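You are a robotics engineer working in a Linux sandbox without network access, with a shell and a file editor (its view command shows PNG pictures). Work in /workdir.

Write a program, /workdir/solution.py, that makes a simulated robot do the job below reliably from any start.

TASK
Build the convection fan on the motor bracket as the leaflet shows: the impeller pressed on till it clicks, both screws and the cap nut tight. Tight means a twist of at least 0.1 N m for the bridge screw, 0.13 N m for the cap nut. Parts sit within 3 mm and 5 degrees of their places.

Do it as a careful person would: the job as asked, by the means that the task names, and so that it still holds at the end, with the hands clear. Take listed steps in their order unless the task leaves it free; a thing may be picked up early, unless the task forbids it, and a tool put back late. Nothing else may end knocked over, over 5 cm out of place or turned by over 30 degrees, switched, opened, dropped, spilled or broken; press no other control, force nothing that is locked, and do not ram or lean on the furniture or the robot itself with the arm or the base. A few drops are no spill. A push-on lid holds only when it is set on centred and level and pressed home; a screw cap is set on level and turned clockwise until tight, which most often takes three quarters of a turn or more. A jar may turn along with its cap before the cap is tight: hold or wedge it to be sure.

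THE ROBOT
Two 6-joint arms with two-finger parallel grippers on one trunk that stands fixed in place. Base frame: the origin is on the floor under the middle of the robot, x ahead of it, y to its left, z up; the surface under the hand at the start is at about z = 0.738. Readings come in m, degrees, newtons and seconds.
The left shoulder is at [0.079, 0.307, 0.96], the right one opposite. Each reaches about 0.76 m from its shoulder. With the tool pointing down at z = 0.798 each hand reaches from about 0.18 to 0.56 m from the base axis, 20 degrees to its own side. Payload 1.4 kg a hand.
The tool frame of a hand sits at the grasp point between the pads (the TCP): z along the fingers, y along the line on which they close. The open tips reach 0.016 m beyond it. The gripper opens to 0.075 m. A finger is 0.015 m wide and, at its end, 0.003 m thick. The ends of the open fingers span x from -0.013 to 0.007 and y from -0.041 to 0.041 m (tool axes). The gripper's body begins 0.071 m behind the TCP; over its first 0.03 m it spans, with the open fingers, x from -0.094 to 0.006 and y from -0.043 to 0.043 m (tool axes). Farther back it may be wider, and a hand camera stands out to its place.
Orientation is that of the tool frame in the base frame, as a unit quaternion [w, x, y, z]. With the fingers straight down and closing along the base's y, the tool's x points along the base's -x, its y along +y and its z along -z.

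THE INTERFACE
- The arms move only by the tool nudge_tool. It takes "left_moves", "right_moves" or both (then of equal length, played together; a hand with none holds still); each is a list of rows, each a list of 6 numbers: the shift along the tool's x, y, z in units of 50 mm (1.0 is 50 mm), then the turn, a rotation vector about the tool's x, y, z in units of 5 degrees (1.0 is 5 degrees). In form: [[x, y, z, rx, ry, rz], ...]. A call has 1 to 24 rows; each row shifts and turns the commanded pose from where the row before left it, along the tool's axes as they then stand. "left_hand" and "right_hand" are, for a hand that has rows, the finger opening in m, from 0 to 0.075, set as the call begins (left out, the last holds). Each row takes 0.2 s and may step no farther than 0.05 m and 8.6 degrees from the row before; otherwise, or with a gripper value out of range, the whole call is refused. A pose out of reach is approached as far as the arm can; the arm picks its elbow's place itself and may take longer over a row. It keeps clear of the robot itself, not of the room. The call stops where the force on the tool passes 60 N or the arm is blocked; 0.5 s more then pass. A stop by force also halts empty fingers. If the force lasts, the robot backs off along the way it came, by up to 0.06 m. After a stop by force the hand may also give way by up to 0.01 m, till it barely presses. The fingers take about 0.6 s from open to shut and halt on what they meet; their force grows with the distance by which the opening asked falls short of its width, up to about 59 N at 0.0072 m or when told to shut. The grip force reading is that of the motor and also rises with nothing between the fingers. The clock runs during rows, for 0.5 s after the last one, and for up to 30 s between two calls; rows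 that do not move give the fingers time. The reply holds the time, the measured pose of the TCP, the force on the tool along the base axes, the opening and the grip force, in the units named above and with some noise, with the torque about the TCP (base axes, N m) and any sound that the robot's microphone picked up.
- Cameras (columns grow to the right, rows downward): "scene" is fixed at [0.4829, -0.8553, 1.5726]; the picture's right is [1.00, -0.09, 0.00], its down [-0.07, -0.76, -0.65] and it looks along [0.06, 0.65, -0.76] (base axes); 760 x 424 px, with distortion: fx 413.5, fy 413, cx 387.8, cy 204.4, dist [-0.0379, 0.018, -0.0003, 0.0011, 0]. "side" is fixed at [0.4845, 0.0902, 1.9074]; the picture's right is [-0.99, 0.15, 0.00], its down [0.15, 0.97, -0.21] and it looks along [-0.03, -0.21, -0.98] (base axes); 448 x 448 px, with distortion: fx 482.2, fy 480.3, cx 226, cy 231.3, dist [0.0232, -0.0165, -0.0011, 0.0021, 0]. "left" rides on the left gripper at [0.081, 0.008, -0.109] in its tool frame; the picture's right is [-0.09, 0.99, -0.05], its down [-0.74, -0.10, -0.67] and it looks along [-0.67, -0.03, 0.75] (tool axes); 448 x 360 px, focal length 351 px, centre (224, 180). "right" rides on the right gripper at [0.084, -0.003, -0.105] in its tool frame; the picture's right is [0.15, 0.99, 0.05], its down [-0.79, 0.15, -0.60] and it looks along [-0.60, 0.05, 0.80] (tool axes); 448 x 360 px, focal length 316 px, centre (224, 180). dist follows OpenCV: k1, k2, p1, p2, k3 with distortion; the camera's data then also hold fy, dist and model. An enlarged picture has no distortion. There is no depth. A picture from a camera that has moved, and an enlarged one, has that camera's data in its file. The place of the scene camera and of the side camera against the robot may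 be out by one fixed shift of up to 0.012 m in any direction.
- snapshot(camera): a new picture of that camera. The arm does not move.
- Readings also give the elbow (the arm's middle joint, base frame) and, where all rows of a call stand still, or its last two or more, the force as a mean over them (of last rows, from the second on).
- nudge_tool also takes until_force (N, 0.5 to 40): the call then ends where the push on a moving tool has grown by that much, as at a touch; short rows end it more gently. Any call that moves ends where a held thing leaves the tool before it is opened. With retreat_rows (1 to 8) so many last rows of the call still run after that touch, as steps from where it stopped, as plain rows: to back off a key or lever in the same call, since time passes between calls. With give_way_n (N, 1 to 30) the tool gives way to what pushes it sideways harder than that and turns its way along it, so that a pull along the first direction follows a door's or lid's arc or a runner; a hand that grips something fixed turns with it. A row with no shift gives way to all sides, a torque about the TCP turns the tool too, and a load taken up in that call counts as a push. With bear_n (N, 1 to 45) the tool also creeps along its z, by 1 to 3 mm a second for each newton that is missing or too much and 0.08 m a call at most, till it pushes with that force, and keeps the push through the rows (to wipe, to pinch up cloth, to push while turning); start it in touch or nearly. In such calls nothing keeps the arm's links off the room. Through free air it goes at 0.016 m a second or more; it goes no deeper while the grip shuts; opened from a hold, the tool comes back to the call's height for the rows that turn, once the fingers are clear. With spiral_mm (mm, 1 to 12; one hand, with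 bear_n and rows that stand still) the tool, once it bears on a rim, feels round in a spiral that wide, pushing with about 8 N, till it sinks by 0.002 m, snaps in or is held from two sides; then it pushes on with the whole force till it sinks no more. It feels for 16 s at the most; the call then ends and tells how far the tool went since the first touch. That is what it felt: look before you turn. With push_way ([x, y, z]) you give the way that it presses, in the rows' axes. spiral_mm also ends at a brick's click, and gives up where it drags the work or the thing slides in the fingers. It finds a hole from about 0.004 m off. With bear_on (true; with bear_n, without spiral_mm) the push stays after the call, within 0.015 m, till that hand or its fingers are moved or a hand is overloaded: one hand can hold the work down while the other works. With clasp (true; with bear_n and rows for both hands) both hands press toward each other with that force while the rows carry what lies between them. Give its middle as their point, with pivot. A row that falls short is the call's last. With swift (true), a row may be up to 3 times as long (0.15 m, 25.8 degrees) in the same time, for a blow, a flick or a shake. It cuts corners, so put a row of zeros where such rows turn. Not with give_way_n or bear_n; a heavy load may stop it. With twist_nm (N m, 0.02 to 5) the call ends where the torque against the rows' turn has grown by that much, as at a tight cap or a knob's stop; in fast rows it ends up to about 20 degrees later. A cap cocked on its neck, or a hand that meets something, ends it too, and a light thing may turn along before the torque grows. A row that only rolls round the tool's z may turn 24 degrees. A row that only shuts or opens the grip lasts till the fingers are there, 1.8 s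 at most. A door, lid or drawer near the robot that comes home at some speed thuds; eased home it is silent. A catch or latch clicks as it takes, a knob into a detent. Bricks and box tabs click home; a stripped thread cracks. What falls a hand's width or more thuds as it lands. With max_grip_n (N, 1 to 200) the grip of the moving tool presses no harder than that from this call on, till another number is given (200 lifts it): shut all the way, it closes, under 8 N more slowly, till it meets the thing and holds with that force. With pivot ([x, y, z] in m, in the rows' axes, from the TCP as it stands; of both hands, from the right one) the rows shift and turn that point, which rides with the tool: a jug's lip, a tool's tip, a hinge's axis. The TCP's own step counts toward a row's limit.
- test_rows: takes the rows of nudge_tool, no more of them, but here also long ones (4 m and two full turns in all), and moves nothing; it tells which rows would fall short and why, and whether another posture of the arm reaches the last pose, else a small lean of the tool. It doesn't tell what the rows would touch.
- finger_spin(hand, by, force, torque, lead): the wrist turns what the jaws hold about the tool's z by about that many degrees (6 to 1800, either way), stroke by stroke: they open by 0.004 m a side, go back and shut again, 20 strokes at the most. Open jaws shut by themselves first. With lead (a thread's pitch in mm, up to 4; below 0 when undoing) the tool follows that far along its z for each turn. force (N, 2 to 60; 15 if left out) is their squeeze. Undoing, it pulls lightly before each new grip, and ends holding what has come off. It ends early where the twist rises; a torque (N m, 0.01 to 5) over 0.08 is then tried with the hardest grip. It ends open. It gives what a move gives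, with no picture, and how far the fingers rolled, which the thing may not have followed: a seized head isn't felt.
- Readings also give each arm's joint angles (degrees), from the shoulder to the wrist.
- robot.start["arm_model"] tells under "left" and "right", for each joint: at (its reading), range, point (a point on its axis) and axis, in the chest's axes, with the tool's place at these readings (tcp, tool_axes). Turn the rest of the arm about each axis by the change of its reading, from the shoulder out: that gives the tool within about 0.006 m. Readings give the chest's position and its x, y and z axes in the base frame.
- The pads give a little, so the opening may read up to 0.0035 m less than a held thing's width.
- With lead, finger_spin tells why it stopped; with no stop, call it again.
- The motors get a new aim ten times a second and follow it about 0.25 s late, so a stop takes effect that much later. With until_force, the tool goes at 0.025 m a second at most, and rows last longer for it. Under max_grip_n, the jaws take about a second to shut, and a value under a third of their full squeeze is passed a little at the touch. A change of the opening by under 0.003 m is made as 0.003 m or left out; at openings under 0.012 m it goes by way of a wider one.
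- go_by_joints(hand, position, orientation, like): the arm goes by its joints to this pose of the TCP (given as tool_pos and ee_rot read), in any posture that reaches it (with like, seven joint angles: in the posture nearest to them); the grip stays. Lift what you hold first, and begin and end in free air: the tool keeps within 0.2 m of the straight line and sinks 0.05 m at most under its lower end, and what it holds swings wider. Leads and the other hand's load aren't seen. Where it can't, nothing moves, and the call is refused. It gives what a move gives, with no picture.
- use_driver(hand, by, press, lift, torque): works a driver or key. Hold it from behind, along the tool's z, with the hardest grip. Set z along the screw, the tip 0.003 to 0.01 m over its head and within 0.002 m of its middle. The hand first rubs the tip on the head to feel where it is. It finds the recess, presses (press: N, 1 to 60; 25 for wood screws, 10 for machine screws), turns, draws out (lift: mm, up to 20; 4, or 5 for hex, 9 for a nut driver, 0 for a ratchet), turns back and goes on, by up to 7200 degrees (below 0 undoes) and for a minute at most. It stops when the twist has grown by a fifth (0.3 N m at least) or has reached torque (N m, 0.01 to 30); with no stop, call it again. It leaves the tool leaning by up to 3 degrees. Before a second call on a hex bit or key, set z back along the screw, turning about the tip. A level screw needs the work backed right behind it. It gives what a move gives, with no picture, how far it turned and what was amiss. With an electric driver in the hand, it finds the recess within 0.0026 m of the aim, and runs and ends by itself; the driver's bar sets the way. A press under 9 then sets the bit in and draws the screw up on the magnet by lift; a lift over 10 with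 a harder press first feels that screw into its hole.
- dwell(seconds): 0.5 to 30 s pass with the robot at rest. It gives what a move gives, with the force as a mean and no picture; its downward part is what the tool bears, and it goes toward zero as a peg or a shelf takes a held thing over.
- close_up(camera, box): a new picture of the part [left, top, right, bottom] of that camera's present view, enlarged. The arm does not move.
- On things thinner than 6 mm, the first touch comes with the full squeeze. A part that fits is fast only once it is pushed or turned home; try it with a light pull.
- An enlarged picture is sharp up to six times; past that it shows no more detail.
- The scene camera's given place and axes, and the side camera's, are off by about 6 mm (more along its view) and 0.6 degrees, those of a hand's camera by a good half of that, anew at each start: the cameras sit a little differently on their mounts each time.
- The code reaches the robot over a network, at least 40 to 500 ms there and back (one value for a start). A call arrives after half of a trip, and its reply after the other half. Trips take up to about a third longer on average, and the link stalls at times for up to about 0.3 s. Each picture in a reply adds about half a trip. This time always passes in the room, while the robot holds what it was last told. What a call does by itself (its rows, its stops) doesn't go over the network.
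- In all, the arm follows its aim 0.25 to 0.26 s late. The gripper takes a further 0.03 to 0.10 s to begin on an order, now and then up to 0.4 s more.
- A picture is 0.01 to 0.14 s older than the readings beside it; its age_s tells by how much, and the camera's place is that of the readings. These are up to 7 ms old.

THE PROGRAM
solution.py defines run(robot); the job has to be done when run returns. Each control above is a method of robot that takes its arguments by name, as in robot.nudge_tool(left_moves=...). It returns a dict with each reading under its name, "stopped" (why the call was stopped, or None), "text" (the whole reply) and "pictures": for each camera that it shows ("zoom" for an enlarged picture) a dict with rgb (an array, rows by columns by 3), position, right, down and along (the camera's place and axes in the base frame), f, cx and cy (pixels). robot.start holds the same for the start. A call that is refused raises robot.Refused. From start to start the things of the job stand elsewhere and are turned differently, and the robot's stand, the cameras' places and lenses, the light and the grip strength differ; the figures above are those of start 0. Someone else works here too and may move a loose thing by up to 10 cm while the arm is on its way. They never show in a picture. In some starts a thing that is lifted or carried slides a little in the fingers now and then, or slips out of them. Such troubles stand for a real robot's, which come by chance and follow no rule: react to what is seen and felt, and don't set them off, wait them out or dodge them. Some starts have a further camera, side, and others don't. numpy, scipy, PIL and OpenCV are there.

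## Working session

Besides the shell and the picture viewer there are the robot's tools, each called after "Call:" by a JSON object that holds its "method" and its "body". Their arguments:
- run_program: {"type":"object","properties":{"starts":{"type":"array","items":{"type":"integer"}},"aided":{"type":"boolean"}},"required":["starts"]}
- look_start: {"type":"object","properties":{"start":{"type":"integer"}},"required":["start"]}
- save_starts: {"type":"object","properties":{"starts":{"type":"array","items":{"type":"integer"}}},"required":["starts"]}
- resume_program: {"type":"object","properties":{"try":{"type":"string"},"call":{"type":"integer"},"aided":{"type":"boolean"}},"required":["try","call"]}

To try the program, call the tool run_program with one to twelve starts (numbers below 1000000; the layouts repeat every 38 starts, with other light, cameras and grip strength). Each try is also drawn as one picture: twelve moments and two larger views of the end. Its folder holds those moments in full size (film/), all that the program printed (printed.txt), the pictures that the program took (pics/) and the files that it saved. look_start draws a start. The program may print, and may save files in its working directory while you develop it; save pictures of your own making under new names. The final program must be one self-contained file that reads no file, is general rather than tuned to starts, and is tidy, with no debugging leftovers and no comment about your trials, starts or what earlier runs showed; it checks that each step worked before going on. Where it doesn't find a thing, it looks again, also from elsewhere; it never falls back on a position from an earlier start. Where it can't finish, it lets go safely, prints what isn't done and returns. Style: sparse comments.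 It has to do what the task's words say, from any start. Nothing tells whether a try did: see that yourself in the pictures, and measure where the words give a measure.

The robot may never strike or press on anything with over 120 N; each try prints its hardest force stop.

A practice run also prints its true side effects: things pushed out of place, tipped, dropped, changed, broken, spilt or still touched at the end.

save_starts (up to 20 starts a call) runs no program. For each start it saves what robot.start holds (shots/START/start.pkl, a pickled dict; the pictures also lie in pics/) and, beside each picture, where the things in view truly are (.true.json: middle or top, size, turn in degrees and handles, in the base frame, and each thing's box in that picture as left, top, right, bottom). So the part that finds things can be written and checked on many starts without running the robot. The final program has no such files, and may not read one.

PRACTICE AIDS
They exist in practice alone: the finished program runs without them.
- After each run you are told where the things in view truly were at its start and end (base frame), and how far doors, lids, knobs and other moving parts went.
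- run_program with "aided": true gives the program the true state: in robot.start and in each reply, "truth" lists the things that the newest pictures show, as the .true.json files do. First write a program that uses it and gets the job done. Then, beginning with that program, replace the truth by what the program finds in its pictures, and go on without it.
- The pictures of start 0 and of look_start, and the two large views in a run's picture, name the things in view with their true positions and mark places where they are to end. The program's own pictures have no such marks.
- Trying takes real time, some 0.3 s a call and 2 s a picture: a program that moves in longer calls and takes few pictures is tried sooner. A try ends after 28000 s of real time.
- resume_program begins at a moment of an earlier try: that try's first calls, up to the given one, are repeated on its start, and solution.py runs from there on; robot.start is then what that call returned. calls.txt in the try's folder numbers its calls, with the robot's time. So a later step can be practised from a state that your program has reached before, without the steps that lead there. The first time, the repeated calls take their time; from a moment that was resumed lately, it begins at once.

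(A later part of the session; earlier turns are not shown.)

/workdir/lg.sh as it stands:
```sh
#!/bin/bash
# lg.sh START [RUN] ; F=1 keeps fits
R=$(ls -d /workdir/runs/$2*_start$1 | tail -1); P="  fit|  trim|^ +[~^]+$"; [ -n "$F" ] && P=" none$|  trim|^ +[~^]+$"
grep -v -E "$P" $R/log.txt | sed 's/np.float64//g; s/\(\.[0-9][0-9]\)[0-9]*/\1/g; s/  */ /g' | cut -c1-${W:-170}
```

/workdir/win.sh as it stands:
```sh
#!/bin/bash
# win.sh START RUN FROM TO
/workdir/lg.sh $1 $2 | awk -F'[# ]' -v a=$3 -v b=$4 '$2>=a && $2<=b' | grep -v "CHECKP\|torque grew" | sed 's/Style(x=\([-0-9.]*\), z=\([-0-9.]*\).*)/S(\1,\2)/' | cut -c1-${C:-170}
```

```bash
cd /workdir; cat src/l_job.py; cat src/i_plan.py
```

```text
# ---------------------------------------------------------------- the job

PLATE = np.array([0.08, 0.055])
DETOUR = {'rotor': 3.5, 'impeller': 2.5}


class Builder(Finder):
    """Goes through the leaflet, and finds a way on when a step goes wrong."""

    def __init__(self, robot):
        super().__init__(robot)
        self.seats, self.site, self.builder, self.touched = leaflet(), None, None, False
        self.bad_sites, self.prepared, self.sought = [], set(), set()

    def loose(self, kind=None):
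        seated = [seat.part for seat in self.seats]
        return [thing for thing in self.things
                if thing not in seated and thing.kind not in ('bracket', 'rest') and kind in (None, thing.kind)]

    def carrier(self):
        return next((arm for arm in self.arms if arm.held), None)

    def outlook(self, thing):
        """A plan for a part as the fan will stand when its turn comes."""
        turn = max(k for k, seat in enumerate(self.seats) if seat.kind == thing.kind)
        earlier = [('bracket', np.zeros(3))] + [(seat.kind, seat.place) for seat in self.seats[:turn] if seat.kind != thing.kind]
        gone = [other for other in self.things if other.kind in dict(earlier)]
        return Plan(self, thing, self.seats[turn].target(self.site), gone,
                    [apply(self.site, SKINS[kind] + place) for kind, place in earlier])

    def shift(self, thing, later, limit=np.inf, depth=0):
        """Moves a part to a handier place, or first what is in its way. Tells whether anything was moved."""
        plan = Plan(self, thing, None)
        holds = plan.some_holds()
        if limit > 7 and (not holds or holds[0].cost > 5) and self.unblock(thing, depth):
            return True
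        if not holds:
            return depth == 0 and thing.parent is self.top and self.draw(thing)
        cost, hold, T = plan.halfway(holds, later, self.builder, limit)
        say('halfway', thing.kind, len(holds), cost, limit)
        if hold:
            self.pick(hold)
            self.set_down(hold.arm, T)
        return hold is not None

    def unblock(self, thing, depth=0):
        """Moves one of the parts away that leave the fingers no room at this one."""
        tree = cKDTree(thing.points())
        gaps = {other: tree.query(other.points())[0].min() for other in self.loose() if other is not thing}
        near = [other for other in sorted(gaps, key=gaps.get)[:4] if gaps[other] < 0.15 and depth < 2]
        for group in itertools.chain(*(itertools.combinations(near, n) for n in (1, 2))):
            holds = Plan(self, thing, None, group).some_holds()
            if holds and holds[0].cost < 4.5 and any(self.shift(other, self.outlook(other), depth=depth + 1) for other in group):
                return True
        return False

    def put_aside(self, arm):
        thing, hold = arm.held, arm.hold
        plan = Plan(self, thing, None)
        hold.grip, hold.space, hold.cost = inv(thing.local()), plan.spaces[arm], 0
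        T = self.site if thing.kind == 'bracket' else plan.halfway([hold], self.outlook(thing), self.builder)[2]
        if T is None:
            raise Trouble(f'there is no place to set the {thing.kind} down')
        self.set_down(arm, T)

    def sites(self, bracket):
        """Poses for the bracket at which one arm can build the fan and the other can help, the best first."""
        parts = [(thing, thing.points()[::1 + len(thing.skin) // 60, :2]) for thing in self.loose()]
        fixed = np.vstack([self.clutter] + [rest.points() for rest in self.known('rest')])
        low, tall = (cKDTree(np.vstack([fixed[fixed[:, 2] > self.level() + z, :2], [9, 9]])) for z in (0, 0.11))
        plate = np.array(list(itertools.product(*(np.linspace(-half, half, 9) for half in PLATE), [0])))

        def cost(T, arm, moved):
            place, floor = T[:2, 3], apply(T, plate)[:, :2]
            helper = norm(place - arm.partner.base[:2])
            total = ((max(abs(norm(place - arm.base[:2]) - 0.38) - 0.025, 0) / 0.014) ** 2 + (max(helper - 0.42, 0) / 0.13) ** 2
                     + (wrap(yaw_of(T) - bearing(place - arm.base[:2]) - np.pi / 2, np.pi) / (18 * DEG)) ** 2
                     + 150 * max(0.17 - tall.query(place)[0], 0) + 100 * max(helper - 0.66, 0))
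            if total > 9 or moved and (low.query(floor)[0].min() < 0.014 or self.inland(floor).min() < 6 * MM):
                return np.inf
            for thing, points in parts:
                total += 0.5 * DETOUR.get(thing.kind, 2) * (
                    (moved and (abs((points - place) @ T[:2, :2]) - PLATE).max(1).min() < 0.012)
                    or 0.5 * (helper > 0.44 and norm(points[0] - arm.base[:2]) > 0.6))
            return total + moved * (1.5 + 2 * norm(place - bracket.place()[:2]))
        options = [(bracket.pose(), arm, False) for arm in self.arms]
        for arm, radius, inward, askew in itertools.product(
                self.arms, np.arange(0.33, 0.44, 0.01), np.arange(0, 66, 1.5) * DEG, np.arange(-30, 31, 10) * DEG):
            heading = inward * arm.mirror
            place = (arm.base + rot(UP * heading)[:, 0] * radius)[:2]
            options.append((yawed(heading + np.pi / 2 + askew, [*place, self.level()]), arm, True))
        costs = [cost(*option) for option in options]
        for k in np.argsort(costs):
            if costs[k] < np.inf and all(norm(options[k][0][:2, 3] - bad) > 0.025 for bad in self.bad_sites * options[k][2]):
                say('site', costs[k], costs[:2], options[k][0][:2, 3], yaw_of(options[k][0]) / DEG, options[k][1].side, options[k][2])
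                yield options[k]

    def place_bracket(self):
        """One move toward having the bracket where the arms can work on it. Tells when it is there."""
        if self.carrier():
            return self.put_aside(self.carrier())
        if not self.known('bracket') and not self.search('bracket'):
            raise Trouble('the bracket is not to be found')
        bracket = self.mounted['bracket'] = self.known('bracket')[0]
        for self.site, self.builder, moved in itertools.islice(self.sites(bracket), 12):
            if not moved:
                self.examine(None, bracket)
                return True
            gaps = {thing: (abs(apply(inv(self.site), thing.points())[:, :2]) - PLATE).max(1).min() for thing in self.loose()}
            crowd = [thing for thing in gaps if gaps[thing] < 7 * MM]
            target = Target([self.site, self.site @ yawed(np.pi)])
            hold = Plan(self, bracket, target, crowd).direct(bracket.pose(), 9)[1]
            if hold and not crowd:
                self.site = target.best(hold.space, hold.grip, hold.width)[1]
                self.pick(hold)
                return self.set_down(hold.arm, self.site)
            if hold and any(self.shift(thing, self.outlook(thing)) for thing in crowd):
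                return False
            if not Plan(self, bracket, None).some_holds() and self.unblock(bracket):
                return False
            self.bad_sites.append(self.site[:2, 3])
        raise Trouble('the bracket cannot be brought within reach')

    def prepare(self):
        """Moves one part that the growing fan would put out of reach. Tells when there is none."""
        if self.carrier():
            return self.put_aside(self.carrier())
        for thing in [thing for thing in self.loose() if thing not in self.prepared]:
            later = self.outlook(thing)
            if thing.parent is not self.top and self.shift(thing, later):
                return False
            if later.direct(thing.pose(), 4)[1] is None:
                costs = [min([hold.cost for hold in plan.some_holds()], default=HOPELESS) for plan in (Plan(self, thing, None), later)]
                say('prepare', thing.kind, costs)
                if costs[1] >= min(costs[0] + 1.5, HOPELESS) and self.shift(thing, later):
                    return False
            self.prepared.add(thing)
        return True

    def fill(self, seat):
        """One move toward having the part in its seat. Tells when it is there."""
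        arm, self.site = self.carrier(), self.mounted['bracket'].pose()
        self.touched = bool(arm or seat.part)
        if arm:
            _, goal, short = seat.target(self.site).best(Space(self, arm), inv(arm.held.local()), arm.hold.width, 2)
            arm.hold.tries += 1
            if arm.held.kind != seat.kind or goal is None or arm.hold.blind or arm.hold.tries > 2 + (seat.kind != 'screw'):
                return self.put_aside(arm)
            self.mount(arm, seat, goal, short)
        elif not seat.part:
            if not self.loose(seat.kind) and not self.search(seat.kind):
                raise Trouble(f'the {seat.kind} is not to be found')
            plans = [Plan(self, thing, seat.target(self.site)) for thing in self.loose(seat.kind)]
            plans = [plan for plan in plans if plan.thing.parent is not self.top] or plans
            options = sorted(((*plan.direct(plan.thing.pose(), HOPELESS), plan) for plan in plans), key=lambda option: option[0])
            cost, hold, _ = options[0]
            say('PLAN', seat.kind, cost)
            if not any(cost > 3 and self.shift(plan.thing, plan, cost - DETOUR.get(seat.kind, 2)) for _, _, plan in options):
                if hold is None:
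                    raise Trouble(f'the {seat.kind} cannot be taken where it lies')
                self.pick(hold)
        else:
            if seat.kind in THREADS:
                self.tighten(seat, self.builder.partner)
            seat.done = True
        return seat.done

    def lose(self, thing):
        self.last_seen[thing.kind] = thing.place(thing.middle)
        self.things.remove(thing)
        self.sought.discard(thing.kind)
        for seat in self.seats:
            if seat.part is thing:
                seat.clear()

    def recover(self, trouble):
        """Takes stock after a trouble: what has left the fingers or its place has to be found anew."""
        lost, begun = getattr(trouble, 'thing', None), self.seats[0].part is not None
        for arm in self.arms:
            self.belief.fade(arm.offset, 1, np.eye(6) * (0.15 * DEG) ** 2)
            if arm.held:
                arm.read(self.robot.dwell(seconds=1.0))
            if arm.holding() and arm.held is lost:
                arm.hold.blind, lost = True, None
            elif arm.held and not arm.holding():
                lost, arm.held = arm.held, None
                arm.drag.carry(0)
        if lost in self.things and not (begun and lost.kind == 'bracket'):
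            self.lose(lost)
        for arm in sorted(self.arms, key=lambda arm: arm.busy):
            if not arm.parked:
                arm.relax()
                self.withdraw(arm, 0.05 * arm.busy, 0.03 * self.touched)
                if arm.partner.busy:
                    self.park(arm)
        if self.touched and not self.regain() and not self.carrier():
            raise Trouble('the fan cannot be made out')

    def gather(self):
        """Searches once for each part that has gone missing, so that the hands know what lies where."""
        for kind in [kind for kind in self.missing() if kind not in self.sought]:
            self.sought.add(kind)
            while self.missing()[kind] and self.search(kind, kind not in self.last_seen):
                pass

    def persist(self, move, *arguments):
        """Repeats a move until it tells that its goal is reached."""
        troubles, pending = [], None
        for _ in range(30):
            try:
                CHECKPOINT(self, pending)
                if pending:
                    self.recover(pending)
                    pending = None
                if not self.carrier() and move != self.finish:
                    self.gather()
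                if move(*arguments):
                    return
            except (Trouble, self.robot.Refused) as trouble:
                say('TROUBLE', trouble, tr(getattr(getattr(trouble, 'thing', None), 'kind', None)))
                pending = trouble
                troubles.append(str(trouble))
                if troubles.count(str(trouble)) > 5:
                    raise
        raise Trouble('too many moves were in vain')

    def build(self):
        if self.shore is None:
            self.survey()
        if not self.seats[0].part:
            self.persist(self.place_bracket)
            self.persist(self.prepare)
        for seat in self.seats:
            if not seat.done:
                self.persist(self.fill, seat)

    def finish(self):
        """Sets down what is still held and takes the hands away."""
        if self.carrier():
            return self.put_aside(self.carrier())
        for arm in sorted(self.arms, key=lambda arm: arm.busy):
            self.park(arm)
        return True


def run(robot):
    builder = Builder(robot)
    try:
        builder.build()
    except (Trouble, robot.Refused) as trouble:
        print(f'Stopped: {trouble}. Not done:', ', '.join(seat.kind for seat in builder.seats if not seat.done))
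    try:
        builder.persist(builder.finish)
    except (Trouble, robot.Refused) as trouble:
        print(f'The hands could not be taken clear: {trouble}')

# ---------------------------------------------------------------- planning

PAD, TIP = UP * 10.5 * MM, UP * 16.3 * MM
TILTS = np.array([-32, -25, -18, -9, 0, 8, 16, 24, 32, 39, 45, 50, 53, 56]) * DEG
TURNS = np.arange(24) * 15 * DEG
RELEASE = 7 * MM
HOPELESS = 14.0


def upright(T):
    return T[2, 2] > 0.9


def tips(T, width):
    """The height of the lowest corner of the fingertips."""
    return apply(T, [(x, side * (width / 2 + 2.7 * MM), TIP[2]) for x in (-5.1 * MM, 6 * MM) for side in (1, -1)])[:, 2].min()


def closing_ways(kind, T):
    """The styles of grip for a part at T, each with a bearing along which the jaws close."""
    if kind in KEYED:
        return [(style, bearing(T[:3, style.axis]) + style.turn + turn) for style in GRIPS[kind] for turn in TURNS[::12]]
    if kind == 'nut' and not upright(T):
        return list(itertools.product(GRIPS[kind], bearing(T[:3, 1]) + TURNS[::12]))
    if abs(T[2, 2]) > 0.9:
        return list(itertools.product(GRIPS[kind], yaw_of(T) + TURNS[::{'disc': 4, 'nut': 2}.get(kind, 1)]))
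    length = SKINS[kind][:, 2].max() / MM
    if kind == 'rotor':
        more = [style._replace(lean=lean * DEG, cost=style.cost + 0.5) for style in GRIPS[kind][:2] for lean in (-28, 28)]
    else:
        more = [Style(0, length / 2, length, 0, 1.5, axis=2)] + [Style(0, 3.5, 6, 0, 2.5)] * (kind == 'screw')
    ways = [(style, bearing(T[:3, 2]) + turn) for style in GRIPS[kind] + more for turn in TURNS[6 * (style.axis != 2)::12]]
    return ways + [(ASLANT, way + turn) for _, way in ways for turn in (-30 * DEG, 30 * DEG) if kind == 'screw']


class Hold:
    """One way for an arm to take a thing that stands at T."""

    def __init__(self, space, thing, T, style, way, tilt):
        self.space, self.arm, self.thing, self.style, self.tilt = space, space.arm, thing, style, tilt
        self.spot, self.width = rot(UP * style.turn) @ [style.x, 0, style.z] * MM, style.width * MM
        pad = apply(T, self.spot)
        bottom = T[2, 3] + (style.floor * MM if upright(T) else (thing.skin @ T[2, :3]).min() - 1.3 * MM)
        self.tool = pose(pad, rot(T[:3, 2] * style.lean) @ hand_axes(way - np.pi / 2, tilt)) @ pose(-PAD)
        self.tool[2, 3] += max(0, bottom + 2.5 * MM - tips(self.tool, self.width))
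        self.floor, self.grip = tips(self.tool, self.width) - 0.8 * MM, inv(T) @ self.tool
        self.key = (self.arm.side, style, tilt, *self.grip[2, :3].round(1),
                    round(wrap(way - yaw_of(T) + 1), 2) * (SYMMETRY.get(thing.kind, 0) > 3))
        self.cost = style.cost + 0.5 * (tilt / (45 * DEG)) ** 2
        self.checked, self.room, self.opening, self.back = False, 0, None, None
        self.blind, self.tries = style == ASLANT, 0

    def check(self):
        """Adds what reach and room cost, and settles the opening and the way in."""
        if not self.checked:
            self.checked = True
            q = self.arm.joints(self.tool)
            self.cost += awkwardness(q)
            if self.cost < np.inf:
                self.room = min(self.clearance(), self.space.link_room(q))
                self.cost += tightness(self.room)
            if self.cost < np.inf and not self.in_sight(0.025):
                self.cost += 1.5
        return self.cost

    def in_sight(self, distance):
        middle = apply(self.tool @ inv(self.grip), self.thing.middle)
        return self.thing.size > 0.025 or self.space.sight(pose(self.back * distance) @ self.tool, middle)

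    def clearance(self):
        own = apply(inv(self.grip), self.thing.skin)
        wide = own[(abs(own[:, 1]) > self.width / 2 + 1.5 * MM) & (apply(self.tool, own)[:, 2] > self.floor)]
        room = min(self.space.hand_room(self.tool, self.width, self.floor), self.arm.distance(own, 0)[1].min() + 2 * MM)
        if room < MM:
            return room
        points = np.vstack([wide, self.space.near(self.tool, self.floor)])
        gaps = np.array([2.5, 4, 6, 9]) * MM
        rooms = np.minimum.accumulate([self.arm.distance(points, self.width + 2 * gap)[0].min(initial=FAR) for gap in gaps])
        best = np.minimum(rooms, gaps).argmax()
        self.opening = self.width + 2 * gaps[best]
        ways = []
        for back in (-self.tool[:3, 2], (UP - self.tool[:3, 2]) / 2, UP):
            if slack(self.arm.joints(pose(back * 0.045) @ self.tool)) > DEG:
                ways.append((min(self.space.hand_room(pose(back * d) @ self.tool, self.opening, self.floor)
                                 for d in (0.008, 0.018, 0.03, 0.045)), back))
                if ways[-1][0] > min(rooms[best], 6 * MM):
                    break
        way_room, self.back = max(ways, key=lambda way: way[0], default=(0, None))
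        return min(room, rooms[best], gaps[best] + MM, way_room)


class Target:
    """Poses at any of which a thing is to end, coming down from `rise` above; it may be let go `short` of them."""

    def __init__(self, poses, rise=0.03, easy_tilt=np.pi, short=0.0):
        self.poses, self.rise, self.easy_tilt, self.short, self.costs = poses, rise, easy_tilt, short, {}

    def best(self, space, grip, width, leeway=0.0):
        """The cost, the pose and the height of release that suit a thing held in this way."""
        tilt = (angle_between((self.poses[0] @ grip)[:3, 2], -UP) / self.easy_tilt) ** 2
        best, options = (np.inf, None, 0), []

        def cramp(room):
            return tightness(room + leeway * MM, 4 * MM) + 70 * max(0.012 - room, 0)
        for T in self.poses if tilt < HOPELESS and abs((self.poses[0] @ grip)[2, 1]) < 0.6 else []:
            cost = awkwardness(space.arm.joints(pose(UP * self.rise) @ T @ grip), leeway)
            if cost < np.inf:
                options.append(((cost + awkwardness(space.arm.joints(T @ grip), leeway)) / 2 + tilt, T))
        for cost, T in sorted(options, key=lambda option: option[0]):
            room = space.link_room(space.arm.joints(T @ grip))
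            heights = [*np.arange(self.rise, self.short, -0.015), *np.linspace(self.short, 0, int(self.short / 0.003) + 1)]
            for height in heights:
                if cost + cramp(room) >= best[0]:
                    break
                tool = pose(UP * height) @ T @ grip
                floor = tips(tool, width) + MM
                room = min(room, space.hand_room(tool, width, floor), space.hand_room(tool, width + RELEASE, floor))
                total = cost + cramp(room) + 100 * height
                if height <= self.short and total < best[0]:
                    best = total, T, height
        return best

    def cost(self, hold):
        if hold.key not in self.costs:
            self.costs[hold.key] = self.best(hold.space, hold.grip, hold.width)[0]
        return self.costs[hold.key]


class Plan:
    """Works out how to take one thing to a target."""

    def __init__(self, bench, thing, target, without=(), extra=()):
        self.bench, self.thing, self.target = bench, thing, target
        self.spaces = {arm: Space(bench, arm, (thing, *without), extra) for arm in bench.arms}

    def holds(self, T):
        holds = []
        for arm, space in self.spaces.items():
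            reach = norm((apply(T, self.thing.middle) - arm.base)[:2])
            for (style, way), tilt in itertools.product(closing_ways(self.thing.kind, T), TILTS):
                roll = wrap(way - np.pi / 2 - bearing(T[:3, 3] - arm.base))
                if abs(roll) < 125 * DEG and reach < 0.57 + (0.3 * np.sin(tilt) - 0.04) * np.cos(roll) + 0.2 * abs(style.lean):
                    hold = Hold(space, self.thing, T, style, way, tilt)
                    hold.cost += 0.1 * roll ** 2 + 2 * sum(
                        norm(untwist(inv(tool) @ hold.tool) / deviations(20, 20, 25, 25)) < 1 for tool in self.bench.failed)
                    holds.append(hold)
        return holds

    def direct(self, T, limit=np.inf):
        """The cheapest hold that takes the thing from T to the target, with its cost."""
        best = None
        onward = [(hold, self.target.cost(hold)) for hold in self.holds(T) if hold.cost < limit and not hold.blind]
        for hold, cost in sorted(onward, key=lambda pair: pair[0].cost + pair[1]):
            if hold.cost + cost + 0.15 >= limit:
                break
            if hold.check() + cost < limit:
                best, limit = hold, hold.cost + cost
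        return (limit, best) if best else (np.inf, None)

    def some_holds(self):
        """A few good and unlike holds for the thing as it stands."""
        chosen = []
        for hold in sorted(self.holds(self.thing.pose()), key=Hold.check):
            like = [other for other in chosen if other.arm is hold.arm]
            if hold.cost < np.inf and len(like) < 6 and all(
                    norm(untwist(inv(other.tool) @ hold.tool)[3:]) > (22 if upright(self.thing.pose()) else 12) * DEG
                    for other in like):
                chosen.append(hold)
        return chosen

    def resting(self):
        """The attitudes in which the thing may be laid down."""
        T, kind = self.thing.pose(), self.thing.kind
        if kind == 'screw' and T[2, 2] < -0.9:
            return [pose(UP * 0.011, rot([0, 112 * DEG, 0]))]  # from there it topples on to its side
        if kind in LYING and (kind == 'screw' or T[2, 2] < 0.7):
            return [np.eye(4)] * (kind in (*RINGS, 'nut')) + [LYING[kind]]
        return [np.eye(4)]

    def spots(self, later, builder):
        """Free places on the bench, the handiest first, each with a cost."""
        grid = np.array(list(itertools.product(np.arange(0.24, 0.68, 0.01), np.arange(-0.6, 0.6, 0.01))))
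        radius = norm((self.thing.skin - self.thing.middle) @ self.resting()[-1][:2, :3].T, axis=1).max()
        room = cKDTree(np.vstack([plan.spaces[builder].points[:, :2] for plan in (self, later)])).query(grid)[0] - radius
        edge = self.bench.inland(grid) - radius
        cost = (15 * np.maximum(abs(norm(grid - builder.base[:2], axis=1) - 0.37) - 0.06, 0)
                + 50 * np.maximum(0.04 - room, 0) + 30 * np.maximum(0.04 - edge, 0)
                + norm(grid - self.thing.place()[:2], axis=1))
        cost[(room < 0.008) | (edge < 0.003)] = np.inf
        while cost.min() < np.inf:
            k = cost.argmin()
            yield cost[k], np.append(grid[k], self.bench.level())
            cost[norm(grid - grid[k], axis=1) < 0.035] = np.inf

    def halfway(self, holds, later, builder, limit=np.inf):
        """The cheapest hold and resting pose from which a later plan gets the thing on, with the whole cost."""
        best, tried = (limit, None, None), 0
        for spot_cost, spot in itertools.islice(self.spots(later, builder), 200 if holds else 0):
            if tried >= (8 if best[0] < HOPELESS else 25) or spot_cost + holds[0].cost > best[0]:
                break
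            reached = False
            for attitude in self.resting():
                centred = pose(-apply(attitude, self.thing.middle) * [1, 1, 0]) @ attitude
                poses = [yawed(turn, spot) @ centred for turn in TURNS]
                alike = SYMMETRY.get(self.thing.kind, 0) < 3 and upright(attitude)
                for group in [poses] if alike else [[T] for T in poses[::2]]:
                    down = Target(group)
                    cost, hold = min(((hold.cost + down.cost(hold) + spot_cost, hold) for hold in holds),
                                     key=lambda pair: pair[0])
                    reached |= cost < np.inf
                    T = down.best(hold.space, hold.grip, hold.width)[1] if cost < best[0] else None
                    if T is not None:
                        cost += min(later.direct(T, best[0] - cost)[0], HOPELESS + 3 * spot_cost)
                        if cost < best[0]:
                            best = cost, hold, T
            tried += reached
        return best
```

```bash
cd /workdir; ./win.sh 24 041 740 765 | cut -c1-220 | tail -30; ./win.sh 28 041 625 645 | cut -c1-220 | tail -20
```

```text
#743 regrip [ 0.35 0.4 17.82] [-4. 4. -1.69] 9.4 58.0
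#744 stroke True 65 5.33 [-3.61 4.83 0.72] 9.2 0.19 T(-26,0,52 y124 t0) 168.0 [([408, 213, 774], -92.0, 0)]
#749 regrip [ 0.66 0.52 18.66] [-3.96 4. -2. ] 9.0 58.1
#750 stroke True 66 5.52 [-4.45 4.64 0.44] 9.2 0.21 T(-26,0,52 y124 t0) 168.0 [([408, 213, 774], -92.0, 0)]
#753 shifted bracket False
#754 tight True True [-26.1 0.09 51.5 ] T(-26,0,52 y124 t0)
#756 PLAN screw inf
#756 TROUBLE the screw cannot be taken where it lies []
#757 PLAN screw inf
#757 TROUBLE the screw cannot be taken where it lies []
#758 PLAN screw inf
#758 TROUBLE the screw cannot be taken where it lies []
#759 PLAN screw inf
#759 TROUBLE the screw cannot be taken where it lies []
#760 PLAN screw inf
#760 TROUBLE the screw cannot be taken where it lies []
#761 PLAN screw inf
#761 TROUBLE the screw cannot be taken where it lies []
#761 GAVE UP the screw cannot be taken where it lies Traceback (most recent call last):
#764 AUDIT long sp 26,-0,7 t0; short s -25,-1,43 t0; long sp -26,0,7 t0; short s 26,-0,43 t0; rotor 0,0,8 t0; stator 0,-0,23 t0; bush 0,0,44 t0; bridge 1,0,55 t0; disc 23
#764 real 2836.33 cpu 156.72 MB 260
#629 regrip [-3.11 -0.11 19.09] [-0.86 -0.61 -2. ] 9.5 56.0
#630 stroke True 72 5.11 [2.4 2.12 0.3 ] 9.5 0.24 T(-26,-1,51 y-30 t0) -68.0 [([421, 101, 760], 61.0, 0)]
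#634 tight True True [-26.13 0.44 52.56] T(-26,-1,51 y-31 t0)
#637 PLAN screw inf
#637 TROUBLE the screw cannot be taken where it lies []
#638 PLAN screw inf
#638 TROUBLE the screw cannot be taken where it lies []
#639 PLAN screw inf
#639 TROUBLE the screw cannot be taken where it lies []
#640 PLAN screw inf
#640 TROUBLE the screw cannot be taken where it lies []
#641 PLAN screw inf
#641 TROUBLE the screw cannot be taken where it lies []
#642 PLAN screw inf
#642 TROUBLE the screw cannot be taken where it lies []
#642 GAVE UP the screw cannot be taken where it lies Traceback (most recent call last):
#645 AUDIT long sp 26,-0,7 t0; short s -25,-0,43 t0; long sp -26,-1,7 t0; short s 27,-1,43 t0; rotor 0,-1,8 t0; stator 1,-1,23 t0; bush 0,-1,43 t0; bridge -0,-1,55 t0; di
#645 real 2702.12 cpu 171.58 MB 258
```

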